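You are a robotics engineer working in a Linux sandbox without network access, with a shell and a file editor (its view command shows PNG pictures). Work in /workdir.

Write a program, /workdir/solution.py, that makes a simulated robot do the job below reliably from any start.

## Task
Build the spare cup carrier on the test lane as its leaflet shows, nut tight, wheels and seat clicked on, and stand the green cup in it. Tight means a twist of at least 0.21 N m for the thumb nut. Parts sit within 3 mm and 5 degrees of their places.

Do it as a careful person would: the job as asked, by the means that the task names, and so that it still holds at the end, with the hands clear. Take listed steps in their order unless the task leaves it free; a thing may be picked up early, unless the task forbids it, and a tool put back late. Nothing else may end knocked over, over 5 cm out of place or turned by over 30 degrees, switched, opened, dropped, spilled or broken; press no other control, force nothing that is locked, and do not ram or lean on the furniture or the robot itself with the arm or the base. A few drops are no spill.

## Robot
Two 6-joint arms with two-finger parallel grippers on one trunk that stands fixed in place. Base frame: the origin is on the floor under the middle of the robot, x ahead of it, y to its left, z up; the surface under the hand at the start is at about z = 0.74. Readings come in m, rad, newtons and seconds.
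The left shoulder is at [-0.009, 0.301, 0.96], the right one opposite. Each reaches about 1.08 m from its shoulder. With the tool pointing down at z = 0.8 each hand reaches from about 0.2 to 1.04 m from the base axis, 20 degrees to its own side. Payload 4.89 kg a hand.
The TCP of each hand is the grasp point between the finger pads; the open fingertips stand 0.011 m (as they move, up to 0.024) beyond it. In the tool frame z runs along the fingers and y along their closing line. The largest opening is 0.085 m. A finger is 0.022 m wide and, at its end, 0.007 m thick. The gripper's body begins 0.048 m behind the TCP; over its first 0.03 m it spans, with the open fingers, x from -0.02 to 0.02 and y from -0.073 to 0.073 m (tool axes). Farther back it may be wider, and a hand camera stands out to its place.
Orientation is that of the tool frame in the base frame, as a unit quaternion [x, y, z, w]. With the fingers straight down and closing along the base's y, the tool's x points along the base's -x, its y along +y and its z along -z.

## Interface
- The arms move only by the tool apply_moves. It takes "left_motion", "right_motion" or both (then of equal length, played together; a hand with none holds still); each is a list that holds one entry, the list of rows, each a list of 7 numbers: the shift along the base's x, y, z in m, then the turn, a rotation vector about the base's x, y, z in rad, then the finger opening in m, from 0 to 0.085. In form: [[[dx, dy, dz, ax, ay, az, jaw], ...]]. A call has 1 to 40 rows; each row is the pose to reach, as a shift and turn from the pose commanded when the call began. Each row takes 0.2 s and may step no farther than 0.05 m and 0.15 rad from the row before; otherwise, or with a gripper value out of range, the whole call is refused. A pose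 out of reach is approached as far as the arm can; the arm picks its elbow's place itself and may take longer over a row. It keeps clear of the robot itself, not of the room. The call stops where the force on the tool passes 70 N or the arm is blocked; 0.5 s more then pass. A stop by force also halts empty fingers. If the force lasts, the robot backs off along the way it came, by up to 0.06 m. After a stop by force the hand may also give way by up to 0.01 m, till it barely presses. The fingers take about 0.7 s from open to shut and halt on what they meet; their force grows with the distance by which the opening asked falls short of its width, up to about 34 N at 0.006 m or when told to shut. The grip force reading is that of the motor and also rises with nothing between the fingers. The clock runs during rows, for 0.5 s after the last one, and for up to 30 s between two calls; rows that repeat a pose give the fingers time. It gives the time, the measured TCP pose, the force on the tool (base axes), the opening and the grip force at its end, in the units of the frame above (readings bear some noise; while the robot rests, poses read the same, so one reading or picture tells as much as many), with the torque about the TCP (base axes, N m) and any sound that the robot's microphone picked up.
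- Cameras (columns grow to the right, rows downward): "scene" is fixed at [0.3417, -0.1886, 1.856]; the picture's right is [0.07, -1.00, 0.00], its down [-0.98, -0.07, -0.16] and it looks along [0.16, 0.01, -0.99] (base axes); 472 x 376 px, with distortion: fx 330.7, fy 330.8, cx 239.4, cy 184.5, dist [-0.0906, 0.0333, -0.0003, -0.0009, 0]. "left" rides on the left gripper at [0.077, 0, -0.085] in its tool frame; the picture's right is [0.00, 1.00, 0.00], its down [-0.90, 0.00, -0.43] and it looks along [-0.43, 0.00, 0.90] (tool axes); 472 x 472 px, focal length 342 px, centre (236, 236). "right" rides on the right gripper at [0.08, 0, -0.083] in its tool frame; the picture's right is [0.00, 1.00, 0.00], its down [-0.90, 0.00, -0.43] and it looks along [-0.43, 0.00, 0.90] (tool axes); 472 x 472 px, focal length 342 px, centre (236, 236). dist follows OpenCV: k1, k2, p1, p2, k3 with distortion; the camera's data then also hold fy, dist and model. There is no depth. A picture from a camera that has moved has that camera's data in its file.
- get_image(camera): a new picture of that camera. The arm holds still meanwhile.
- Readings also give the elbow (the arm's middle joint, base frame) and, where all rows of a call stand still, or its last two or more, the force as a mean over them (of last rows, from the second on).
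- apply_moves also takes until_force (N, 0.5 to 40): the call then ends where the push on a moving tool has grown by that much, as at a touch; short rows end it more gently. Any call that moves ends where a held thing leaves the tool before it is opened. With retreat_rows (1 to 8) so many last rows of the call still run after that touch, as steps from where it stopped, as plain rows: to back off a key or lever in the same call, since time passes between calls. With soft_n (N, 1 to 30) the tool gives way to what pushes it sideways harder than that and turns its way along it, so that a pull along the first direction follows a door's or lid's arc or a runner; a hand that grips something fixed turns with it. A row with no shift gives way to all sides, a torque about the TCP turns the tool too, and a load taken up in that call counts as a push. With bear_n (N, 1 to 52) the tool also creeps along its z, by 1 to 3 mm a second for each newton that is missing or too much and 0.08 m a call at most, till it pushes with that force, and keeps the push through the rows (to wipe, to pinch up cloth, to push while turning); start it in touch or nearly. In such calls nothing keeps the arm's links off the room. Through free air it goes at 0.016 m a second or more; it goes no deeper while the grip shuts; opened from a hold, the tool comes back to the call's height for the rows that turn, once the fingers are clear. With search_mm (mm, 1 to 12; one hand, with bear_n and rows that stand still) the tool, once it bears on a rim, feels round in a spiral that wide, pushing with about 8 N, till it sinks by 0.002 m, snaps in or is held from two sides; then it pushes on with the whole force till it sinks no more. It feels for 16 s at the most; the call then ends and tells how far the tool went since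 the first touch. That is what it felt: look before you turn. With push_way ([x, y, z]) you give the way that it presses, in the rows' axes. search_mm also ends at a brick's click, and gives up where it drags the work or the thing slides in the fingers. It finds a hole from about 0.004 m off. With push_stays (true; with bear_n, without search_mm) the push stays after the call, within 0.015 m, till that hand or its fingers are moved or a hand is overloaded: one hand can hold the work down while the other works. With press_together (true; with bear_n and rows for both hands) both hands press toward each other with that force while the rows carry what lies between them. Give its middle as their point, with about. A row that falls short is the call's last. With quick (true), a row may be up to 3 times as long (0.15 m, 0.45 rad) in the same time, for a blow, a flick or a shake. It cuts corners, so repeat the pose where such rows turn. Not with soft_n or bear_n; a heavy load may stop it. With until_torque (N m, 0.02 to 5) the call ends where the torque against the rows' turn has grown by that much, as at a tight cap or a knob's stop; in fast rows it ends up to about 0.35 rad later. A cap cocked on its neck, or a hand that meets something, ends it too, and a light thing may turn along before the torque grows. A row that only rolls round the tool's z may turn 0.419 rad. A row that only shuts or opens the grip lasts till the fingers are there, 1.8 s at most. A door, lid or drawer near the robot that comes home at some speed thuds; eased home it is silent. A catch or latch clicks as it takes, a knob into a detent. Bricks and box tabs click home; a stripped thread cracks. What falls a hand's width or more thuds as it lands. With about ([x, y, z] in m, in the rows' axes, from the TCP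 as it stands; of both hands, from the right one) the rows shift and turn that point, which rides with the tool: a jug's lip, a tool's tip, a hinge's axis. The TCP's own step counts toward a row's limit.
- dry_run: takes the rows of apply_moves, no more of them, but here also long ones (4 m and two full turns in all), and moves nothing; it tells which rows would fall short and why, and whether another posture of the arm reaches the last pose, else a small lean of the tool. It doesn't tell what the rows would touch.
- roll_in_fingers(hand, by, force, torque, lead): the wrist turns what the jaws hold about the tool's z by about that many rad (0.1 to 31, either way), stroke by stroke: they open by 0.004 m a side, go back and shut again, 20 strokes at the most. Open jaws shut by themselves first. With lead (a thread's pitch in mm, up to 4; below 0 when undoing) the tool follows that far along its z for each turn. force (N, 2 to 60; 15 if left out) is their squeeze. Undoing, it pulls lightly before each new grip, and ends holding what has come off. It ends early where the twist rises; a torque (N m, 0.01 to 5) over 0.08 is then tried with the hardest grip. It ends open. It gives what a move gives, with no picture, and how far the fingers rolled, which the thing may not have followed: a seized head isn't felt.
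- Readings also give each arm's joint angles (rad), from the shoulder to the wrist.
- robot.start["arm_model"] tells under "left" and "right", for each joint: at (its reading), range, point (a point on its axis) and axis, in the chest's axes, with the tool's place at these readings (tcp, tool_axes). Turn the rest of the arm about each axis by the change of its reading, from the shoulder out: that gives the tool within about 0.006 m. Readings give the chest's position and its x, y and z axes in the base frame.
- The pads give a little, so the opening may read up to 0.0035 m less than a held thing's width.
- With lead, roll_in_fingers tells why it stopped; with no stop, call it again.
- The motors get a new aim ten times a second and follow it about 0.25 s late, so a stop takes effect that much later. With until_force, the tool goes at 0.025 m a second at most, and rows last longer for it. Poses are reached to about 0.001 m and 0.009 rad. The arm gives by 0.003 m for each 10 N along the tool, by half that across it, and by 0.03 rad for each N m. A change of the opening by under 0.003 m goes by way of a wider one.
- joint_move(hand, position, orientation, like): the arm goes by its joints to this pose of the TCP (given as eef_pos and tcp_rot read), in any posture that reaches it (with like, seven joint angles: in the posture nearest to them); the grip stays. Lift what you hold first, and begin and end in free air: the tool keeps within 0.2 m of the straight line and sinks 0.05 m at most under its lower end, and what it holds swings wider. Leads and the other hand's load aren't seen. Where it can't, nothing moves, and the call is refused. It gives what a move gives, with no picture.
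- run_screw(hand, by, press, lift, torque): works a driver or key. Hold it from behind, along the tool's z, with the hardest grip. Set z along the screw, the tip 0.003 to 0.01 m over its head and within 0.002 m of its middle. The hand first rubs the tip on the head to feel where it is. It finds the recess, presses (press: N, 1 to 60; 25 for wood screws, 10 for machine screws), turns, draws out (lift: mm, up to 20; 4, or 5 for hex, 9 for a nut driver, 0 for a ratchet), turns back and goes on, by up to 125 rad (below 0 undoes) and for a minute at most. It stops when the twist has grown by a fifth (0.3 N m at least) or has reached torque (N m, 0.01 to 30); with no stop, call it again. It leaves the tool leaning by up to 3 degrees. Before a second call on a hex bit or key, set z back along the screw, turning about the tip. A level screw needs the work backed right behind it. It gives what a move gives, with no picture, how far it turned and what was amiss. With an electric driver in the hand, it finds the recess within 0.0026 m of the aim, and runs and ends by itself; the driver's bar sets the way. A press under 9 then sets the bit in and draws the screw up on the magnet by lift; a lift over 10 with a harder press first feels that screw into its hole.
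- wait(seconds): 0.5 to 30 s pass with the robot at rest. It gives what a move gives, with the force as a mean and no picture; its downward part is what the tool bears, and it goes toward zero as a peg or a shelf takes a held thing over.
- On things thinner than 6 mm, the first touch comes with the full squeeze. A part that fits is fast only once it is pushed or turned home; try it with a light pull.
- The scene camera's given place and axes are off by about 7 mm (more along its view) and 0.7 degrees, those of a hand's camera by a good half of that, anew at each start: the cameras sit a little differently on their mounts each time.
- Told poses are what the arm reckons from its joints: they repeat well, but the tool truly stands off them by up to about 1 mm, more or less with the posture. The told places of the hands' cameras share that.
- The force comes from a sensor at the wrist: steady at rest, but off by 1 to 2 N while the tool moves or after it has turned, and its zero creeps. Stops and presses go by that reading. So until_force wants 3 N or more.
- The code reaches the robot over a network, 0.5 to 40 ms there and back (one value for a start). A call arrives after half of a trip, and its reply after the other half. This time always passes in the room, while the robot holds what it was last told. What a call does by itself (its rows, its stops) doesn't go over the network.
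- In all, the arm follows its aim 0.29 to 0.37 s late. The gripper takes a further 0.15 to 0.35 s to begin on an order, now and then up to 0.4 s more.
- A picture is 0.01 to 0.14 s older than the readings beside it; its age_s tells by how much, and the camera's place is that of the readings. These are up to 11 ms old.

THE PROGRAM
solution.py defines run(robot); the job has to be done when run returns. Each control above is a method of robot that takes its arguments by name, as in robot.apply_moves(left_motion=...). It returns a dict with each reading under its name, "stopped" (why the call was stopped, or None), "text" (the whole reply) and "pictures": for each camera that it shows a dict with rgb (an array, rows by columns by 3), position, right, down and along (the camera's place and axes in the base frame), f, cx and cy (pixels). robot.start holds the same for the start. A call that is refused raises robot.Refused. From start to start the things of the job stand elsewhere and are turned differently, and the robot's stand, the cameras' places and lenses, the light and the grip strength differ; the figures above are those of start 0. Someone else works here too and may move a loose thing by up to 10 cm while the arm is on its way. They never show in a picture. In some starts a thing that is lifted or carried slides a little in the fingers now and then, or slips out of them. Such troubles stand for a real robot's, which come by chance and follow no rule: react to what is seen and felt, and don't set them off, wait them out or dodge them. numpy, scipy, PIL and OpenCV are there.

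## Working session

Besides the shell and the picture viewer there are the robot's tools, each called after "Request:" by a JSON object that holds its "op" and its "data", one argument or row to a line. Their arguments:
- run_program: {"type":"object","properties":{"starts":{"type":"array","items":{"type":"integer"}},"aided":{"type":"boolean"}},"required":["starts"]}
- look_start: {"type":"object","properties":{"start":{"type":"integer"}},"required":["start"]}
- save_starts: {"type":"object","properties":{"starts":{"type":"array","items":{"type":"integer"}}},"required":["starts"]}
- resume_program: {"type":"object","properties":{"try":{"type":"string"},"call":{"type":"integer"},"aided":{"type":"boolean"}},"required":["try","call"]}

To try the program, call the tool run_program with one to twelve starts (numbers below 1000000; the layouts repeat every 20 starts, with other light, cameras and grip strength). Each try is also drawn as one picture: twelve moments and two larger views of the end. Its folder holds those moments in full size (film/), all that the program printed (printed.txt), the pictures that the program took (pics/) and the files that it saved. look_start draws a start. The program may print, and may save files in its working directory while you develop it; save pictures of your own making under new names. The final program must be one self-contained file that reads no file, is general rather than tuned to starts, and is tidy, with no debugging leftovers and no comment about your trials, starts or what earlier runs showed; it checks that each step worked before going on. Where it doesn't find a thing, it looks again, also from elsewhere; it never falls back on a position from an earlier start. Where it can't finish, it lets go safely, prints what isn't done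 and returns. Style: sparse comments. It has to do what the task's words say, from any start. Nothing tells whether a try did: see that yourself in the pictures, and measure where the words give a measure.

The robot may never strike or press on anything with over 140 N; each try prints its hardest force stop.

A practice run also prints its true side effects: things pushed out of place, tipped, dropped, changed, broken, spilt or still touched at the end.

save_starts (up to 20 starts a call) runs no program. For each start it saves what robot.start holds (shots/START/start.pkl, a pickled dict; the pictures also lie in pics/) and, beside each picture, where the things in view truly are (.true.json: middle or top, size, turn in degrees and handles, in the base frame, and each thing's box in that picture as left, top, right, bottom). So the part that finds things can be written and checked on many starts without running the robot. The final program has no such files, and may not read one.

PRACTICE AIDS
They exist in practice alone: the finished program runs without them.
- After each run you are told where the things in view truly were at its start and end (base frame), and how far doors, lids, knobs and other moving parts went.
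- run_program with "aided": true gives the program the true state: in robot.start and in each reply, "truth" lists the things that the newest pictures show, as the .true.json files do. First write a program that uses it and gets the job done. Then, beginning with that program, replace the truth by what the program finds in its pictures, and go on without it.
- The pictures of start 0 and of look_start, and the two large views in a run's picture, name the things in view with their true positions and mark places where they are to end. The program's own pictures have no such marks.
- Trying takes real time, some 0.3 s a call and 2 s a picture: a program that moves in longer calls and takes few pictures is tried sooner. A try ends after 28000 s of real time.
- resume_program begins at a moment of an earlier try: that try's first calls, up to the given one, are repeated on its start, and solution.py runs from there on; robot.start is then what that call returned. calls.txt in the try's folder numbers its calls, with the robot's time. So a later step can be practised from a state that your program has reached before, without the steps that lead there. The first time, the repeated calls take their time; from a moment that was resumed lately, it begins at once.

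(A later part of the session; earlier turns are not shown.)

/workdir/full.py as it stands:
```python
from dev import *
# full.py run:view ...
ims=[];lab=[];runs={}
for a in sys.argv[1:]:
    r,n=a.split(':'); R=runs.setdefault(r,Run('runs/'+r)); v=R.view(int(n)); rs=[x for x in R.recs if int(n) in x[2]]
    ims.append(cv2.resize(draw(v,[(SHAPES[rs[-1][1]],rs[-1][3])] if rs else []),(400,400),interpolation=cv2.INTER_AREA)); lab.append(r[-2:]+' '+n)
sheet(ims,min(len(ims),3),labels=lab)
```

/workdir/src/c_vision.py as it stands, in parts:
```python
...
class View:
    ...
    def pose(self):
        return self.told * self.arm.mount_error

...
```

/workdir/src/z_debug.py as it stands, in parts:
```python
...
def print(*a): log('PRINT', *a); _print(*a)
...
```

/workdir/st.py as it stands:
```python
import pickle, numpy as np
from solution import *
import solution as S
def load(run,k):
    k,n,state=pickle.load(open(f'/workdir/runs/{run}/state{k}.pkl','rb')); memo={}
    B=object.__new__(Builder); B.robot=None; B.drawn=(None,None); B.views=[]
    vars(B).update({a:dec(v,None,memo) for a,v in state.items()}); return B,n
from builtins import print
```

Request:
{"op": "run_program", "data": {
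  "starts": [21,31,32,33,35,36],
  "aided": true
}}

```text
start 21: the program ran to its end; ended at 805 s after 428 calls; force stops 0; side effects: none; picture: runs/026_start21/film.png
truly, at the start (base frame, m): belt clamp middle [0.422, -0.422, 0.761], turned -164.0 degrees; carrier sled middle [0.63, 0.077, 0.761], turned 51.0 degrees; drum seal middle [0.808, -0.09, 0.752], turned -88.0 degrees; carrier drum middle [0.868, 0.167, 0.759], turned 1.0 degrees; ballast weight middle [0.583, -0.361, 0.751], turned -28.0 degrees; sensor slug middle [0.588, -0.538, 0.753], turned -20.0 degrees; ballast weight middle [0.981, -0.436, 0.751], turned 115.0 degrees; sensor slug middle [0.52, -0.337, 0.753], turned -76.0 degrees; test cup middle [0.885, -0.435, 0.793], turned -99.0 degrees; guide wheel middle [0.525, -0.148, 0.747], turned -72.0 degrees; guide wheel middle [0.765, -0.406, 0.747], turned -107.0 degrees; guide wheel middle [0.606, -0.295, 0.747], turned -139.0 degrees; guide wheel middle [0.836, -0.541, 0.747], turned -165.0 degrees; thumb nut middle [0.663, -0.499, 0.747], turned -59.0 degrees; cup seat middle [0.822, -0.245, 0.754], turned 90.0 degrees
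truly, at the end (base frame, m): belt clamp middle [0.681, -0.14, 0.775], turned -90.0 degrees; carrier sled middle [0.681, -0.14, 0.785], turned 90.0 degrees; drum seal middle [0.778, -0.08, 0.772], turned 78.0 degrees; carrier drum middle [0.868, 0.167, 0.759], turned 1.0 degrees; ballast weight middle [0.583, -0.361, 0.751], turned -28.0 degrees; sensor slug middle [0.588, -0.538, 0.753], turned -20.0 degrees; ballast weight middle [0.981, -0.436, 0.751], turned 115.0 degrees; sensor slug middle [0.52, -0.337, 0.753], turned -76.0 degrees; test cup middle [0.885, -0.435, 0.793], turned -99.0 degrees; guide wheel middle [0.631, -0.2, 0.779], turned -85.0 degrees; guide wheel middle [0.731, -0.2, 0.78], turned 155.0 degrees; guide wheel middle [0.631, -0.08, 0.779], turned -151.0 degrees; thumb nut middle [0.663, -0.499, 0.747], turned -59.0 degrees; cup seat middle [0.822, -0.245, 0.754], turned 90.0 degrees; orange valve cap middle [0.612, 0.37, 0.756], turned 90.0 degrees; yellow valve cap middle [0.612, 0.43, 0.756], turned 90.0 degrees
the wheel was missed; the fingers closed to 0 mm
the right arm did not get through (stopped in row 18 (right hand): the held thing left the tool; the commanded pose is now the measured one)
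stopped: not found: seal
not done: seal, drum, nut, weight, weight, slug, slug, seat, cup
calls 428 sim 804 cpu 108 MB 588

start 31: the program ran to its end; ended at 232 s after 82 calls; force stops 0; side effects: none; picture: runs/026_start31/film.png
truly, at the start (base frame, m): belt clamp middle [0.616, -0.346, 0.761], turned 109.0 degrees; carrier sled middle [0.58, 0.171, 0.761], turned 121.0 degrees; drum seal middle [0.805, 0.063, 0.752], turned -90.0 degrees; carrier drum middle [0.815, 0.214, 0.759], turned 78.0 degrees; ballast weight middle [0.688, -0.503, 0.751], turned -171.0 degrees; sensor slug middle [0.762, -0.427, 0.753], turned -87.0 degrees; ballast weight middle [0.567, -0.447, 0.751], turned -141.0 degrees; sensor slug middle [0.568, -0.217, 0.753], turned -57.0 degrees; test cup middle [0.95, -0.413, 0.793], turned -32.0 degrees; guide wheel middle [0.51, -0.081, 0.747], turned 30.0 degrees; guide wheel middle [0.829, -0.101, 0.747], turned 48.0 degrees; guide wheel middle [0.499, -0.207, 0.747], turned 99.0 degrees; thumb nut middle [0.739, -0.335, 0.747], turned -144.0 degrees; cup seat middle [0.822, -0.195, 0.754], turned 90.0 degrees; seal rest middle [0.805, 0.063, 0.745], turned -90.0 degrees; orange valve cap middle [0.612, 0.42, 0.756], turned 90.0 degrees
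truly, at the end (base frame, m): belt clamp middle [0.601, -0.263, 0.75], turned 103.0 degrees; carrier sled middle [0.58, 0.171, 0.761], turned 121.0 degrees; drum seal middle [0.805, 0.063, 0.752], turned -90.0 degrees; carrier drum middle [0.815, 0.214, 0.759], turned 78.0 degrees; ballast weight middle [0.688, -0.503, 0.751], turned -171.0 degrees; sensor slug middle [0.762, -0.427, 0.753], turned -87.0 degrees; ballast weight middle [0.567, -0.447, 0.751], turned -141.0 degrees; sensor slug middle [0.568, -0.217, 0.753], turned -57.0 degrees; test cup middle [0.95, -0.413, 0.793], turned -32.0 degrees; guide wheel middle [0.51, -0.081, 0.747], turned 30.0 degrees; guide wheel middle [0.734, -0.549, 0.747], turned -3.0 degrees; guide wheel middle [0.829, -0.101, 0.747], turned 48.0 degrees; guide wheel middle [0.499, -0.207, 0.747], turned 99.0 degrees; thumb nut middle [0.739, -0.335, 0.747], turned -144.0 degrees; cup seat middle [0.822, -0.195, 0.754], turned 90.0 degrees; orange valve cap middle [0.612, 0.42, 0.756], turned 90.0 degrees
the right arm did not get through (stopped in row 10 (right hand): the held thing left the tool; the commanded pose is now the measured one)
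stopped: there is no way to grip the clamp
not done: clamp, sled, wheel, wheel, wheel, wheel, seal, drum, nut, weight, weight, slug, slug, seat, cup
calls 82 sim 232 cpu 133 MB 590

start 32: the program ran to its end; ended at 817 s after 378 calls; force stops 0; side effects: none; picture: runs/026_start32/film.png
truly, at the start (base frame, m): belt clamp middle [0.631, -0.395, 0.761], turned 98.0 degrees; carrier sled middle [0.65, 0.196, 0.761], turned 81.0 degrees; drum seal middle [0.807, 0.025, 0.752], turned -86.0 degrees; carrier drum middle [0.813, 0.305, 0.759], turned 108.0 degrees; ballast weight middle [0.6, -0.302, 0.751], turned 77.0 degrees; sensor slug middle [0.637, -0.516, 0.753], turned 39.0 degrees; ballast weight middle [0.548, -0.189, 0.751], turned 94.0 degrees; sensor slug middle [0.687, -0.406, 0.753], turned -153.0 degrees; test cup middle [0.869, -0.477, 0.793], turned 132.0 degrees; guide wheel middle [0.523, -0.068, 0.747], turned -68.0 degrees; guide wheel middle [0.69, -0.325, 0.747], turned 24.0 degrees; guide wheel middle [0.493, -0.266, 0.747], turned 126.0 degrees; guide wheel middle [0.436, -0.372, 0.747], turned -102.0 degrees; thumb nut middle [0.391, -0.431, 0.747], turned 12.0 degrees; cup seat middle [0.805, -0.23, 0.754], turned 107.0 degrees; seal rest middle [0.807, 0.025, 0.745], turned -86.0 degrees
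truly, at the end (base frame, m): belt clamp middle [0.682, -0.09, 0.776], turned 91.0 degrees; carrier sled middle [0.683, -0.09, 0.785], turned 91.0 degrees; carrier drum middle [0.683, -0.09, 0.795], turned 91.0 degrees; ballast weight middle [0.683, -0.123, 0.791], turned 93.0 degrees; sensor slug middle [0.646, -0.091, 0.793], turned -21.0 degrees; ballast weight middle [0.683, -0.057, 0.791], turned 103.0 degrees; sensor slug middle [0.687, -0.406, 0.753], turned -153.0 degrees; test cup middle [0.869, -0.477, 0.793], turned 132.0 degrees; guide wheel middle [0.632, -0.031, 0.779], turned -66.0 degrees; guide wheel middle [0.734, -0.149, 0.779], turned 41.0 degrees; guide wheel middle [0.634, -0.151, 0.779], turned 135.0 degrees; guide wheel middle [0.732, -0.029, 0.779], turned -70.0 degrees; thumb nut middle [0.683, -0.09, 0.801], turned 45.0 degrees; cup seat middle [0.805, -0.23, 0.754], turned 107.0 degrees; orange valve cap middle [0.612, 0.42, 0.756], turned 90.0 degrees; yellow valve cap middle [0.612, 0.48, 0.756], turned 90.0 degrees
stopped: there is no way to grip the slug
not done: slug, seat, cup
calls 378 sim 816 cpu 88 MB 589

start 33: the program ran to its end; ended at 1039 s after 493 calls; force stops 0; side effects: none; picture: runs/026_start33/film.png
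truly, at the start (base frame, m): belt clamp middle [0.528, -0.304, 0.761], turned 178.0 degrees; carrier sled middle [0.468, 0.005, 0.761], turned -86.0 degrees; drum seal middle [0.822, -0.104, 0.752], turned -98.0 degrees; carrier drum middle [0.719, 0.15, 0.759], turned -22.0 degrees; ballast weight middle [0.506, -0.127, 0.751], turned 54.0 degrees; sensor slug middle [0.604, -0.149, 0.753], turned -111.0 degrees; ballast weight middle [0.448, -0.54, 0.751], turned 45.0 degrees; sensor slug middle [0.568, -0.208, 0.753], turned -38.0 degrees; test cup middle [0.931, -0.493, 0.793], turned -2.0 degrees; guide wheel middle [0.635, -0.48, 0.747], turned -104.0 degrees; guide wheel middle [0.599, -0.589, 0.747], turned -85.0 degrees; guide wheel middle [0.562, -0.25, 0.747], turned -150.0 degrees; guide wheel middle [0.494, -0.235, 0.747], turned 59.0 degrees; thumb nut middle [0.568, -0.081, 0.747], turned 144.0 degrees; cup seat middle [0.709, -0.358, 0.754], turned 127.0 degrees; seal rest middle [0.822, -0.104, 0.745], turned -98.0 degrees
truly, at the end (base frame, m): belt clamp middle [0.682, -0.14, 0.775], turned -89.0 degrees; carrier sled middle [0.682, -0.14, 0.785], turned -89.0 degrees; carrier drum middle [0.682, -0.14, 0.795], turned -89.0 degrees; ballast weight middle [0.681, -0.107, 0.791], turned 54.0 degrees; sensor slug middle [0.72, -0.14, 0.793], turned -111.0 degrees; sensor slug middle [0.645, -0.14, 0.793], turned -31.0 degrees; test cup middle [0.684, -0.14, 0.872], turned 27.0 degrees; guide wheel middle [0.731, -0.08, 0.779], turned -65.0 degrees; guide wheel middle [0.733, -0.2, 0.779], turned -46.0 degrees; guide wheel middle [0.631, -0.081, 0.779], turned -134.0 degrees; guide wheel middle [0.633, -0.201, 0.779], turned 60.0 degrees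; thumb nut middle [0.682, -0.14, 0.801], turned -61.0 degrees; cup seat middle [0.682, -0.14, 0.823], turned 151.0 degrees; orange valve cap middle [0.612, 0.37, 0.756], turned 90.0 degrees; yellow valve cap middle [0.612, 0.43, 0.756], turned 90.0 degrees; red valve cap middle [0.612, 0.49, 0.756], turned 90.0 degrees
the right arm did not get through (stopped in row 10 (right hand): the held thing left the tool; the commanded pose is now the measured one)
the nut does not take hold, so it will be turned over
the carrier is built and the cup stands in it
calls 493 sim 1039 cpu 125 MB 589

start 35: the program ran to its end; ended at 856 s after 402 calls; force stops 0; side effects: none; picture: runs/026_start35/film.png
truly, at the start (base frame, m): belt clamp middle [0.643, -0.355, 0.761], turned 121.0 degrees; carrier sled middle [0.491, 0.086, 0.761], turned -103.0 degrees; drum seal middle [0.769, 0.001, 0.752], turned -89.0 degrees; carrier drum middle [0.671, 0.232, 0.759], turned 110.0 degrees; ballast weight middle [0.41, -0.492, 0.751], turned 97.0 degrees; sensor slug middle [0.504, -0.076, 0.753], turned 19.0 degrees; ballast weight middle [0.665, -0.273, 0.751], turned -146.0 degrees; sensor slug middle [0.74, -0.476, 0.753], turned -12.0 degrees; test cup middle [0.521, -0.17, 0.793], turned -64.0 degrees; guide wheel middle [0.503, -0.259, 0.747], turned -65.0 degrees; guide wheel middle [0.508, -0.403, 0.747], turned 80.0 degrees; guide wheel middle [0.566, -0.287, 0.747], turned 112.0 degrees; guide wheel middle [0.711, -0.423, 0.747], turned 97.0 degrees; thumb nut middle [0.768, -0.11, 0.747], turned -130.0 degrees; cup seat middle [0.772, -0.229, 0.754], turned 92.0 degrees; seal rest middle [0.769, 0.001, 0.745], turned -89.0 degrees
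truly, at the end (base frame, m): carrier sled middle [0.633, -0.09, 0.785], turned -91.0 degrees; drum seal middle [0.633, -0.09, 0.774], turned 30.0 degrees; carrier drum middle [0.633, -0.09, 0.795], turned 89.0 degrees; sensor slug middle [0.595, -0.089, 0.793], turned -34.0 degrees; test cup middle [0.634, -0.09, 0.872], turned -55.0 degrees; guide wheel middle [0.584, -0.029, 0.779], turned -35.0 degrees; guide wheel middle [0.582, -0.149, 0.779], turned 109.0 degrees; guide wheel middle [0.682, -0.151, 0.779], turned 126.0 degrees; guide wheel middle [0.684, -0.031, 0.779], turned 126.0 degrees; cup seat middle [0.633, -0.09, 0.823], turned 106.0 degrees; orange valve cap middle [0.562, 0.42, 0.756], turned 90.0 degrees; yellow valve cap middle [0.562, 0.48, 0.756], turned 90.0 degrees; red valve cap middle [0.562, 0.54, 0.756], turned 90.0 degrees
the carrier is built and the cup stands in it
calls 402 sim 856 cpu 92 MB 589

start 36: the program ran to its end; ended at 956 s after 457 calls; force stops 0; side effects: none; picture: runs/026_start36/film.png
truly, at the start (base frame, m): belt clamp middle [0.55, -0.355, 0.761], turned -90.0 degrees; carrier sled middle [0.552, 0.179, 0.761], turned -19.0 degrees; drum seal middle [0.85, 0.054, 0.752], turned -91.0 degrees; carrier drum middle [0.857, 0.241, 0.759], turned -72.0 degrees; ballast weight middle [0.569, -0.249, 0.751], turned 28.0 degrees; sensor slug middle [0.786, -0.346, 0.753], turned -159.0 degrees; ballast weight middle [0.742, -0.39, 0.751], turned 165.0 degrees; sensor slug middle [0.673, -0.467, 0.753], turned 168.0 degrees; test cup middle [0.949, -0.464, 0.793], turned 40.0 degrees; guide wheel middle [0.758, -0.45, 0.747], turned 74.0 degrees; guide wheel middle [0.684, -0.406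, 0.747], turned -144.0 degrees; guide wheel middle [0.459, -0.312, 0.747], turned -158.0 degrees; guide wheel middle [0.575, -0.511, 0.747], turned 62.0 degrees; thumb nut middle [0.596, -0.188, 0.747], turned -1.0 degrees; cup seat middle [0.864, -0.175, 0.754], turned 97.0 degrees; seal rest middle [0.85, 0.054, 0.745], turned -91.0 degrees
truly, at the end (base frame, m): belt clamp middle [0.732, -0.09, 0.775], turned -90.0 degrees; carrier sled middle [0.732, -0.089, 0.785], turned -91.0 degrees; carrier drum middle [0.732, -0.09, 0.795], turned -91.0 degrees; ballast weight middle [0.731, -0.123, 0.791], turned 42.0 degrees; test cup middle [0.734, -0.09, 0.872], turned 62.0 degrees; guide wheel middle [0.68, -0.148, 0.779], turned 51.0 degrees; guide wheel middle [0.683, -0.028, 0.779], turned -115.0 degrees; guide wheel middle [0.783, -0.03, 0.779], turned -138.0 degrees; guide wheel middle [0.78, -0.15, 0.779], turned 138.0 degrees; thumb nut middle [0.732, -0.089, 0.801], turned -7.0 degrees; cup seat middle [0.732, -0.09, 0.823], turned 114.0 degrees
the seat is not where it was seen
the right arm did not get through (stopped in row 23 (right hand): the held thing left the tool; the commanded pose is now the measured one)
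the carrier is built and the cup stands in it
calls 457 sim 956 cpu 117 MB 588
```

```bash
cd /workdir; cat > s.sh <<'EOF'
#!/bin/bash
python3 sum.py "$@" | sed 's/; the commanded pose is now the measured one//; s/apply_moves stopped in//' | grep -v "did not get through" | grep -v " short " | cut -c1-${W:-165}
EOF
chmod +x s.sh; ./s.sh 026
```

```text
== 026_start21 7 steps 4 searches
  sled [94 p40 191s] TRUTH sled held [683. -139. 820.] tilt 0 off [2.1 2.8 0.5] in tool [-2.1 2.8 -0.5]
  wheel [116 p47 222s] TRUTH wheel held [733. -197. 799.] tilt 1 off [1.9 2.9 0.3] in tool [-2.3 2.6 -0.3]
  wheel [134 p51 246s] PRINT the wheel was missed; the fingers closed to 0 mm
  wheel [137 p52 248s] TRUTH wheel [592. -130. 747.] tilt 0 off [-139.2 71.1 -31.4] in tool [566. -132. 912.]
  wheel [147 p56 288s] FOUND wheel [591. -132. 747.] tilt 0 cpu 22
  wheel [163 p62 313s] hold wheel 0.50 d [-0.01 1.68 0.] rot [0.14 -0. -0.] w 22.1/22.1 true [-0.7 0.8 0.6] tilt 0
  wheel [203 p73 376s] TRUTH wheel held [634. -78. 799.] tilt 0 off [2. 2.9 0.3] in tool [1.1 -3.3 0.6]
  wheel [203 p73 376s] hold wheel 0.58 d [-0.04 2.29 -0.04] rot [-0.34 0.03 -0.29] w 21.1/21.1 true [1.1 -5.6 0.6] tilt 0
  seal [222 p77 412s] !!  row 18 (right hand): the held thing left the tool
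  seal [222 p77 412s] !! heard: pop
  seal [225 p78 414s] TRUTH seal unknown [778. -80. 772.] tilt 22 off in tool [735. -133. 912.]
  seal [426 p162 802s] PRINT stopped: not found: seal
  seal [428 p162 804s] PRINT not done: seal, drum, nut, weight, weight, slug, slug, seat, cup
== 026_start31 1 steps 0 searches
  clamp [68 p31 153s] !!  row 10 (right hand): the held thing left the tool
  clamp [71 p32 155s] TRUTH clamp unknown [601. -263. 750.] tilt 104 off in tool [633. -205. 912.]
  clamp [79 p36 200s] FOUND clamp [602. -263. 749.] tilt 104 cpu 79
  clamp [79 p36 200s] PRINT stopped: there is no way to grip the clamp
  clamp [82 p36 232s] PRINT not done: clamp, sled, wheel, wheel, wheel, wheel, seal, drum, nut, weight, weight, slug, slug, seat, cup
== 026_start32 13 steps 4 searches
  clamp [85 p38 211s] TRUTH slug [687. -406. 753.] tilt 0 off [50.1 111.2 0.] in tool [691. -47. 873.]
  clamp [99 p43 229s] hold clamp 0.61 d [-2.54 -1.1 0.] rot [0.2 -0.25 0.38] w 26.0/26.0 true [1.9 0.8 -0.1] tilt 0
  seal [231 p82 423s] hold seal 0.54 d [0.07 -1.64 0.03] rot [0.73 -0.61 0.14] w 12.8/12.8 true [0.4 0.4 0.4] tilt 0
  seal [233 p82 429s] lower gap 3.6 touch true [0.5 1. 1.1] tilt 1
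  slug [367 p124 797s] TRUTH slug held [687. -406. 753.] tilt 0 off [43. -314.8 -82.6] in tool [-79.4 -314.5 50.3]
  slug [367 p124 797s] hold slug 0.19 d [-0.01 -2.35 -0.] rot [0.24 0.01 0.14] w 14.0/14.0 true [-0.6 1.5 -0.8] tilt 1
  slug [376 p126 811s] PRINT stopped: there is no way to grip the slug
  slug [378 p126 816s] PRINT not done: slug, seat, cup
== 026_start33 15 steps 2 searches
  clamp [73 p32 178s] PRESS 12 4 d [1.66 0.06 6.41] gap -0.1 19s true [-1.7 0.3 -0.7] tilt 0 F [0. 0.3 0.7]
  seal [201 p70 364s] lower gap 2.8 touch true [-0.9 -2.6 -0.1] tilt 1
  seal [205 p71 368s] TRUTH seal [680. -142. 776.] tilt 2 off [-2.8 -0.9 2.7] in tool [654. -183. 856.]
  drum [224 p78 396s] TRUTH drum held [681. -141. 827.] tilt 1 off [-1.8 0.2 -6.6] in tool [1. 1.5 6.6]
  drum [224 p78 396s] hold drum 0.66 d [2.27 0.93 7.37] rot [-0.15 0.41 -0.26] w 24.8/24.8 true [-1.1 0.6 -0.8] tilt 1
  nut [245 p84 423s] !!  row 10 (right hand): the held thing left the tool
  nut [248 p85 426s] TRUTH nut unknown [573. -27. 747.] tilt 180 off in tool [687. -105. 915.]
  nut [258 p89 468s] FOUND nut [573. -26. 747.] tilt 0 cpu 29
  nut [275 p94 498s] lower gap -5.1 free true [0.8 1.1 -0.1] tilt 179
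  nut [275 p94 498s] PRINT the nut does not take hold, so it will be turned over
  nut [283 p95 511s] SHIFT nut [596. 40. 753.] tilt 180 -> 90
  nut [297 p98 533s] SHIFT nut [543. 10. 740.] tilt 90 -> 0
  nut [310 p101 563s] lower gap -2.6 touch true [2. 1. -1.6] tilt 0
  nut [338 p108 762s] TRUTH nut [682. -141. 801.] tilt 0 off [-0.9 -0.6 -3.5] in tool [705. -187. 865.]
  seat [463 p149 990s] hold seat 0.73 d [0.82 1.8 0.01] rot [0.04 0.18 0.] w 15.6/15.6 true [-0. 0. -0.4] tilt 0
  cup [483 p155 1023s] hold cup 0.64 d [0.91 3.36 -0.43] rot [-0.41 -0.07 0.01] w 4.8/4.8 true [-0.7 -0.2 0.2] tilt 0
== 026_start35 15 steps 0 searches
  clamp [69 p32 157s] hold clamp 0.67 d [-1.61 -0.82 -0.] rot [0.22 -0.13 0.38] w 25.8/25.8 true [0. 1.2 0.3] tilt 0
  seal [204 p71 385s] lower gap 4.0 touch true [0.5 0.9 -0.6] tilt 1
  cup [384 p128 826s] measure cup [0.82] rise 3.4 d [-0.78 0.62 0.] rot [-0.01 -0.02 0.02] lane [-80.77 110.48 0.03] 
  cup [392 p130 838s] hold cup 0.72 d [0.1 -2.76 -0.33] rot [0.11 -0.4 -0.05] w 4.9/4.9 true [-0.1 0.9 0.4] tilt 1
== 026_start36 15 steps 1 searches
  wheel [167 p62 312s] TRUTH seat [867. -223. 754.] tilt 0 off [2.4 -48.3 0.] in tool [777. -145. 821.]
  wheel [169 p63 315s] TRUTH seat [869. -263. 754.] tilt 0 off [4.4 -88.3 0.] in tool [649. -303. 1039.]
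  wheel [169 p63 315s] PRINT the seat is not where it was seen
  wheel [173 p64 321s] TRUTH seat unknown [869. -263. 754.] tilt 0 off in tool [832. -147. 914.]
  wheel [185 p68 348s] FOUND seat [870. -263. 754.] tilt 0 cpu 7
  wheel [201 p73 380s] !!  row 23 (right hand): the held thing left the tool
  wheel [204 p74 382s] TRUTH wheel [701. -287. 747.] tilt 0 off [17.3 -137.2 -31.4] in tool [714. -195. 915.]
  wheel [216 p78 424s] FOUND wheel [702. -287. 747.] tilt 0 cpu 20
  seal [252 p89 478s] lower gap 3.0 touch true [-0.5 0.5 -0.8] tilt 1
  nut [310 p107 736s] measure sled [0.69 0.7] rise -0.3 d [-4.08 1.65 0.] rot [-0.01 0.01 -0.34] lane [1.73 3.23 24.5] -0.2
  seat [428 p145 909s] lower gap 3.3 touch true [-0.5 -0.2 3.1] tilt 0
  cup [440 p150 924s] measure cup [0.8 0.67] rise 3.1 d [-0.75 0.84 0.] rot [-0.11 -0.02 -0.01] lane [-374.9 -214.72 0.1] 
  cup [446 p151 937s] hold cup 0.74 d [0.65 3.11 -0.39] rot [0.09 -0.02 0.] w 4.7/4.7 true [-1.4 -0.9 0.8] tilt 1
```

```bash
cd /workdir && sed -n 60,70p runs/026_start31/calls.txt | cut -c1-260; grep -E "^\[(6[0-9]|7[0-9]) " runs/026_start31/log.txt | cut -c1-330; python3 full.py 026_start31:32 026_start31:35 026_start21:78 026_start21:80 026_start32:126 026_start32:122
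```

```text
60 143.4 s apply_moves
61 143.4 s get_image
62 145.5 s apply_moves
63 145.5 s get_image
64 146.4 s apply_moves
65 148.1 s apply_moves
66 149.3 s apply_moves
67 150.2 s apply_moves
68 152.9 s apply_moves
69 154.0 s apply_moves
70 155.4 s apply_moves
[61 p30 143s]   measure clamp [0.72] rise -0.2 d [0.33 0.09 0.  ] rot [-0.    0.01 -0.3 ] lane [-255.81   66.38    0.18] 18.4
[63 p31 146s]   measure clamp [0.72 0.7 ] rise -0.9 d [-0.07 -0.    0.  ] rot [-0.01  0.01  0.13] lane [-255.81   66.45    0.18] 18.5
[68 p31 153s]    !! apply_moves stopped in row 10 (right hand): the held thing left the tool; the commanded pose is now the measured one
[68 p31 153s] PRINT the right arm did not get through (stopped in row 10 (right hand): the held thing left the tool; the commanded pose is now the measured one)
[69 p31 154s] FIND clamp [ 642. -244.  806.]
[71 p32 155s]    TRUTH clamp unknown [ 601. -263.  750.] tilt 104 off  in tool [ 633. -205.  912.]
[73 p33 159s]     candidates clamp 0.77 [ 601. -263.  749.] tilt 105 askew room; clamp 0.77 [ 601. -263.  748.] tilt 105 askew room; clamp 0.52 [ 743. -113.  758.] tilt 96 askew ; clamp 0.50 [ 603. -273.  749.] tilt 104 askew room
[79 p36 200s]     candidates clamp 0.55 [ 602. -263.  749.] tilt 104 askew room; clamp 0.37 [ 600. -267.  751.] tilt 94 askew room; clamp 0.35 [ 601. -259.  753.] tilt 103 askew room; clamp 0.32 [ 598. -257.  751.] tilt 95 askew room
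[79 p36 200s]     tilted clamp 0.51 [ 602. -263.  749.] tilt 103 askew room
[79 p36 200s]     tilted clamp 0.53 [ 602. -263.  749.] tilt 103 askew room
[79 p36 200s]     tilted clamp 0.51 [ 602. -263.  749.] tilt 103 askew room
[79 p36 200s] FOUND clamp [ 602. -263.  749.] tilt 104 cpu 79
[79 p36 200s] PRINT stopped: there is no way to grip the clamp
```

View /workdir/m1.png

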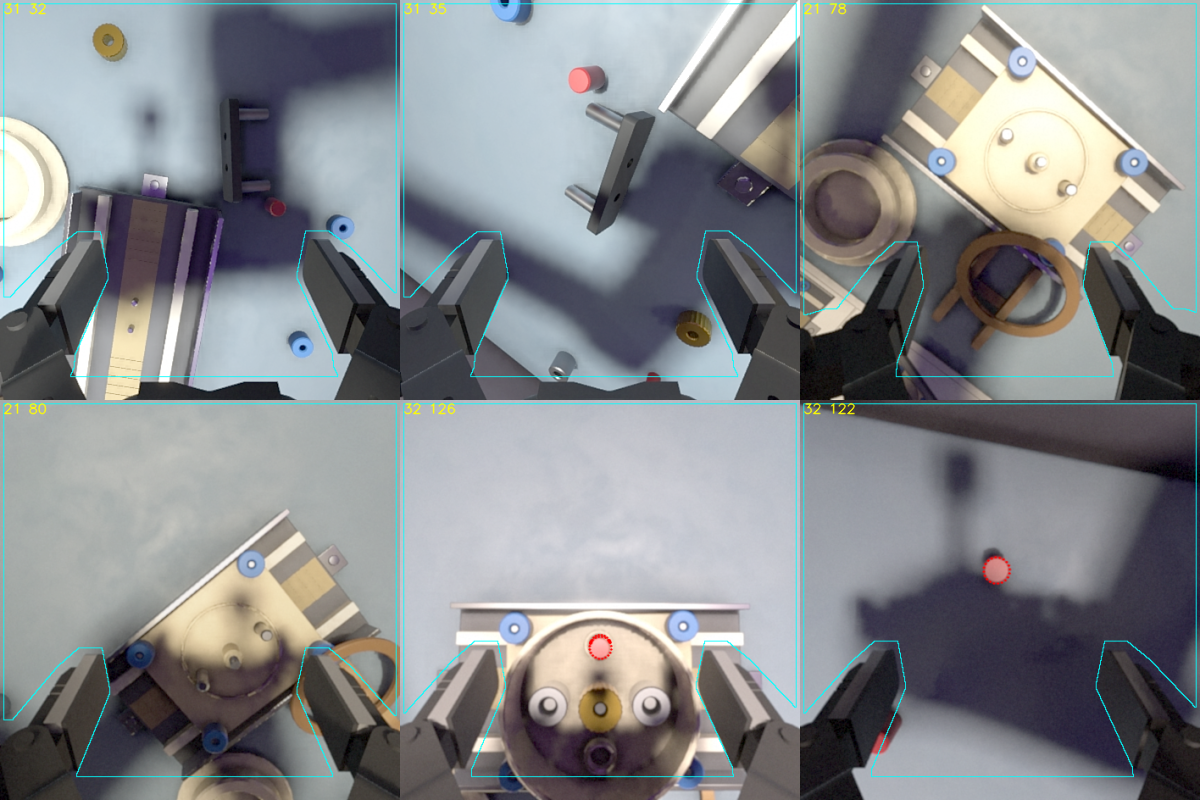

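```bash
cd /workdir && grep -E "candidates|tilted" runs/026_start21/log.txt | sed -n 3,9p | cut -c1-280; python3 - <<'EOF'
from st import *
B,n=load('026_start32',0); print(n)
for t in B.things: print(t.kind,(t.pose.p*1000).round(),round(np.degrees(t.pose.yaw)),end='; ')
EOF
head -5 runs/026_start32/log.txt | cut -c1-200
```

```text
[147 p56 288s]     tilted wheel 0.51 [ 591. -132.  746.] tilt 4 askew room
[147 p56 288s]     tilted wheel 0.50 [ 591. -132.  746.] tilt 3 askew room
[227 p79 418s]     candidates seal 0.22 [766. -83. 774.] tilt 3 askew room
[235 p83 432s]     candidates seal 0.47 [775. -82. 769.] tilt 12 askew room
[262 p94 481s]     candidates seal 0.26 [786. -72. 767.] tilt 4 askew room; seal 0.23 [787. -69. 772.] tilt 1 askew room
82
lane [683. -90. 740.] 90; sled [652. 196. 740.] 81; drum [815. 305. 740.] 107; seal [808.  25. 750.] 0; rest [808.  25. 740.] 93; cup [ 870. -478.  740.] 0; seat [ 806. -230.  740.] 0; wheel [524. -67. 740.] 0; weight [ 549. -188.  740.] 0; slug [ 637. -517.  740.] 0; nut [ 391. -430.  740.] 0; wheel [ 495. -265.  740.] 0; weight [ 601. -302.  740.] 0; wheel [ 690. -325.  740.] 0; wheel [ 437. -371.  740.] 0; slug [1062. -192.  740.] 0; clamp [ 632. -396.  740.] 97; [82 p37 204s] STEP clamp
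[85 p38 211s]    TRUTH slug  [ 687. -406.  753.] tilt 0 off [ 50.1 111.2   0. ] in tool [691. -47. 873.]
[87 p39 212s]   measure lane [0.61 0.68] rise -0.2 d [-0.09  0.13  0.  ] rot [ 0.11 -0.01 -0.01] lane [0. 0. 0.] 0.0
[87 p39 212s] pick clamp right lean 0 cost 0.08 [ 632. -396.  740.]
[91 p41 217s]   measure clamp [0.63] rise 0.0 d [-0.39 -0.51  0.  ] rot [ 0.   -0.    0.39] lane [-306.82   48.68    0.59] 8.1
```

```bash
cd /workdir && ls && wc -l src/*.py && cat build.sh && cat src/a_geom.py src/b_parts.py
```

```text
__pycache__
ba0.py
base.py
build.sh
camlib.py
crop.py
debug_cfg.py
dev.py
e2.py
e3.py
e4.py
ed.py
ex1.py
ex2.py
ex3.py
full.py
holds.pkl
lanes.pkl
m1.png
m2.png
meas.npy
meas.py
mont.py
pics
room.py
runs
s.sh
shots
show.py
sol_prev.py
solution.py
src
src_016
src_020
st.py
start0
sum.py
t1.py
t10.py
t11.py
t12.py
t13.py
t14.py
t15.py
t16.py
t17.py
t18.py
t19.py
t2.py
t20.py
t21.py
t22.py
t23.py
t24.py
t25.py
t26.py
t27.py
t28.py
t29.py
t3.py
t30.py
t31.py
t32.py
t4.py
t5.py
t6.py
t7.py
t8.py
t9.py
tab.py
tri.py
  192 src/a_geom.py
   48 src/b_parts.py
  202 src/c_vision.py
  217 src/d_arm.py
  156 src/e_room.py
  201 src/f_bench.py
  210 src/g_scout.py
  189 src/h_grasps.py
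  132 src/i_job.py
  220 src/j_build.py
   10 src/y_run.py
  153 src/z_debug.py
 1930 total
#!/bin/bash
# ./build.sh [final]
cd /workdir
if [ "$1" = final ]; then cat src/[a-y]_*.py > solution.py; else cat src/[a-z]_*.py > solution.py; fi
python3 -m py_compile solution.py && wc -l solution.py
"""Builds the spare cup carrier on the test lane and stands the green cup in it."""
import contextlib
import copy
import functools
import heapq
import itertools

import cv2
import numpy as np
from scipy import ndimage
from scipy.optimize import least_squares
from scipy.spatial.transform import Rotation

MM = 0.001
TABLE = 0.74
UP = np.array([0.0, 0.0, 1.0])


def turn(vector):
    return cv2.Rodrigues(np.asarray(vector, float))[0]


def turn_of(matrix):
    return Rotation.from_matrix(matrix).as_rotvec()


def spin(yaw):
    return turn(yaw * UP)


def wrap(angle, period=2 * np.pi):
    return (angle + period / 2) % period - period / 2


def norm(vector):
    return np.linalg.norm(vector, axis=-1)


class Pose:
    def __init__(self, p, R=None):
        self.p = np.array(p, float)
        self.R = np.eye(3) if R is None else R

    def __mul__(self, other):
        return Pose(self(other.p), self.R @ other.R)

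    def __call__(self, points):
        return np.asarray(points) @ self.R.T + self.p

    def inv(self):
        return Pose(-self.p @ self.R, self.R.T)

    def moved(self, shift, rotvec=(0, 0, 0)):
        return Pose(self.p + shift, turn(rotvec) @ self.R)

    def spun(self, yaw):
        return Pose(self.p, self.R @ spin(yaw))

    def at_height(self, z):
        return Pose([*self.p[:2], z], self.R)

    @property
    def yaw(self):
        return np.arctan2(self.R[1, 0], self.R[0, 0])

    @property
    def tilt(self):
        return np.arccos(np.clip(self.R[2, 2], -1, 1))


def circle(centre, radius, z):
    count = int(np.clip(radius / MM * 2.9, 18, 110))
    a = (np.arange(count) + 0.5) * 2 * np.pi / count
    c, s, o = np.cos(a), np.sin(a), np.zeros(count)
    return np.c_[centre[0] + radius * c, centre[1] + radius * s, z + o], np.c_[-s, c, o]


def segment(a, b):
    a, b = np.array(a, float), np.array(b, float)
    count = int(np.clip(norm(b - a) / MM * 0.37, 2, 45))
    k = (np.arange(count)[:, None] + 0.5) / count
    return a + k * (b - a), np.tile((b - a) / norm(b - a), (count, 1))


class Tube:
    """An upright cylinder with a bore, in mm; foot and throat are its radii at the bottom if it tapers."""

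    def __init__(self, r, z0, z1, at=(0, 0), bore=0, foot=None, throat=None, holes=()):
        self.r, self.z0, self.z1, self.bore = r * MM, z0 * MM, z1 * MM, bore * MM
        self.foot, self.throat = (foot or r) * MM, (throat or bore) * MM
        self.at = np.array(at) * MM
        self.holes = np.reshape(holes, (-1, 3)) * MM

    def gap(self, P):
        """Roughly the distance of points from the solid, below zero inside it."""
        z = P[..., 2]
        down = np.clip((self.z1 - z) / (self.z1 - self.z0), 0, 1)
        d = np.hypot(P[..., 0] - self.at[0], P[..., 1] - self.at[1])
        side = d - self.r - (self.foot - self.r) * down
        if self.bore:
            side = np.maximum(side, self.bore + (self.throat - self.bore) * down - d)
        return pierced(self, P, side)

    def outlines(self):
        rims = [circle(self.at, self.r, self.z1), circle(self.at, self.foot, self.z0)]
        if self.bore:
            rims += [circle(self.at, self.bore, self.z1), circle(self.at, self.throat, self.z0)]
        return rims + [circle(h[:2], h[2], self.z1) for h in self.holes]

    def flanks(self, eye):
        away = eye[:2] - self.at
        slope = (self.r - self.foot) / (self.z1 - self.z0)
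        level = self.foot + slope * (eye[2] - self.z0)
        if norm(away) < 1.3 * level or self.z1 - self.z0 < 7 * MM:
            return []
        lines = []
        for side in (-1, 1):
            a = np.arctan2(away[1], away[0]) + side * np.arccos(level / norm(away))
            out = np.array([np.cos(a), np.sin(a)])
            lines.append(segment([*(self.at + self.foot * out), self.z0], [*(self.at + self.r * out), self.z1]))
        return lines


class Slab:
    """An upright box given by its half sides, in mm."""

    def __init__(self, hx, hy, z0, z1, at=(0, 0), corner=0, holes=()):
        self.half, self.z0, self.z1 = np.array([hx, hy]) * MM, z0 * MM, z1 * MM
        self.at, self.corner = np.array(at) * MM, corner * MM
        self.holes = np.reshape(holes, (-1, 3)) * MM

    def gap(self, P):
        x = np.abs(P[..., 0] - self.at[0]) - self.half[0] + self.corner
        y = np.abs(P[..., 1] - self.at[1]) - self.half[1] + self.corner
        side = np.hypot(np.maximum(x, 0), np.maximum(y, 0)) + np.minimum(np.maximum(x, y), 0)
        return pierced(self, P, side - self.corner)

    def outlines(self):
        (x, y), (hx, hy), c = self.at, self.half, self.corner
        lines = [circle(h[:2], h[2], self.z1) for h in self.holes]
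        for z in (self.z1, self.z0) if self.z1 - self.z0 > 2 * MM else (self.z1,):
            for s in (-1, 1):
                lines.append(segment([x - hx + c, y + s * hy, z], [x + hx - c, y + s * hy, z]))
                lines.append(segment([x + s * hx, y - hy + c, z], [x + s * hx, y + hy - c, z]))
        return lines

    def flanks(self, eye):
        return []


def pierced(solid, P, side):
    for x, y, r in solid.holes:
        side = np.maximum(side, r - np.hypot(P[..., 0] - x, P[..., 1] - y))
    return np.maximum(side, np.maximum(solid.z0 - P[..., 2], P[..., 2] - solid.z1))


class Shape:
    def __init__(self, *solids, ray_steps=28):
        self.solids, self.ray_steps = solids, ray_steps
        self.rims = [line for s in solids for line in s.outlines()]
        self.points = np.vstack([P for P, _ in self.rims])
        self.low, self.high = self.points[:, 2].min(), self.points[:, 2].max()
        self.tops = [(P, along) for s in solids for P, along in s.outlines()
                     if P[0, 2] == s.z1 and (self.gap(P + 1.5 * MM * UP) > 0.5 * MM).mean() > 0.5]
        self.reach = norm(self.points[:, :2]).max()
        self.end_for_end = Pose((self.low + self.high) * UP, turn([np.pi, 0, 0]))
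        self.round = all(isinstance(s, Tube) and not s.at.any() and not len(s.holes) for s in solids)

    def gap(self, P):
        return np.min([s.gap(P) for s in self.solids], axis=0)

    def hides(self, P, eye):
        """Which points this shape hides from the eye, all in its own frame."""
        ray = eye - P
        ray /= norm(ray)[:, None]
        middle = (self.high + self.low) / 2 * UP
        ball = np.hypot(self.reach, (self.high - self.low) / 2)
        along = np.sum((middle - P) * ray, axis=1)
        chord = np.sqrt(np.maximum(ball ** 2 - norm(middle - P) ** 2 + along ** 2, 0))
        first, last = np.maximum(along - chord, 0), along + chord
        rise = np.where(np.abs(ray[:, 2]) < 1e-6, 1e-6, ray[:, 2])
        ends = np.sort(np.c_[self.low - P[:, 2], self.high - P[:, 2]] / rise[:, None], axis=1)
        first, last = np.maximum(first, ends[:, 0]), np.minimum(last, ends[:, 1])
        hidden = last > first
        if hidden.any():
            t = first[hidden, None] + (last - first)[hidden, None] * np.linspace(0.02, 0.98, self.ray_steps)
            hidden[hidden] = (self.gap(P[hidden, None] + t[..., None] * ray[hidden, None]) < -0.2 * MM).any(axis=1)
        return hidden

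    def edges(self, eye):
        lines = self.rims + [line for s in self.solids for line in s.flanks(eye)]
        return np.vstack([p for p, _ in lines]), np.vstack([t for _, t in lines])


SIDES = (-1, 1)
CORNERS = [(60 * a, 50 * b) for a in SIDES for b in SIDES]
SHAPES = {
    'lane': Shape(Slab(112.5, 67, 0, 13.6),
                  *[Slab(112.5, 5, 14, 23.7, (0, 40 * s)) for s in SIDES],
                  *[Slab(112.5, 2, 14, 35, (0, 65 * s)) for s in SIDES],
                  Slab(112.3, 16, 13, 14.4),
                  *[Tube(2.8, 14.4, 20, (14 * s, 0)) for s in SIDES],
                  *[Slab(9.2, 11.3, 0, 3.5, (121.7 * s, 0)) for s in SIDES]),
    'clamp': Shape(Slab(45, 13, 0, 9.8, corner=4, holes=[(14 * s, 0, 3.7) for s in SIDES]),
                   *[Tube(5, 9.8, 41.8, (33 * s, 0)) for s in SIDES]),
    'sled': Shape(Slab(69.5, 59.5, 0, 6.4, corner=9, holes=[(33 * s, 0, 5.7) for s in SIDES]),
                  Tube(44.1, 6.4, 8, bore=42.6), Tube(8, 6.6, 27.3), Tube(3.4, 27.3, 41),
                  *[Tube(2.9, 6.6, 19, at) for at in CORNERS]),
    'wheel': Shape(Tube(10.8, 0.7, 13.8, bore=3.7)),
    'seal': Shape(Tube(56.9, 0.3, 4.9, bore=45)),
    'drum': Shape(Tube(60.8, 0.8, 37.8, bore=56.8),
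                  Tube(56.8, 0, 4.3, bore=8.5, holes=[(33 * s, 0, 5.8) for s in SIDES]),
                  Tube(12.7, 4.5, 17.8, bore=8.5),
                  *[Tube(10.4, 4.3, 9.8, (0, 38 * s), bore=8) for s in SIDES]),
    'nut': Shape(Tube(13.5, 0.4, 14, bore=4.6)),
    'weight': Shape(Tube(12.2, 0.2, 21.8, bore=6.1)),
    'slug': Shape(Tube(6.9, 0.6, 25.9)),
    'seat': Shape(Tube(56, 0, 6), Tube(60.8, 6, 7.7), Tube(46, 10.7, 28, bore=35.5, foot=47.5, throat=33.9)),
    'cup': Shape(Tube(44.7, 103.4, 105.4, bore=42.1), Tube(42.7, 0, 103.4, bore=41.8, foot=29.6, throat=28.7),
                 ray_steps=110),
    'rest': Shape(*[Slab(5, 52.5, 0, 9.7, (25 * s, 0)) for s in SIDES], Slab(20, 5, 0, 6)),
    'leaflet': Shape(Slab(155, 210, -1, 0, (155, 0))),
}


def fingertip(jaw):
    """How far the fingertips stand beyond the TCP."""
    return np.sqrt((57.15 * MM) ** 2 - (jaw / 2 - 5.5 * MM) ** 2) - 32.85 * MM


def finger_sections(jaw, side):
    """Cross-sections of one finger and its links from the tip back, as corners in the tool frame."""
    tip, face = fingertip(jaw) / MM, jaw / 2 / MM
    inward = face - 6
    cuts = [(tip, 11, face, face + 7.5), (tip - 12, 11, face, face + 11), (tip - 37, 11, face, face + 14),
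            (tip - 39, 14, face, face + 15), (tip - 45, 14, face, face + 28),
            (tip - 53, 14, face - 0.15 * inward, face + 33), (tip - 60, 19.5, face - 0.3 * inward, min(face + 40, 73)),
            (-78, 20, 6, 73)]
    return np.array([[(x, side * a, z), (x, side * b, z), (-x, side * b, z), (-x, side * a, z)]
                     for z, x, a, b in cuts]) * MM
```

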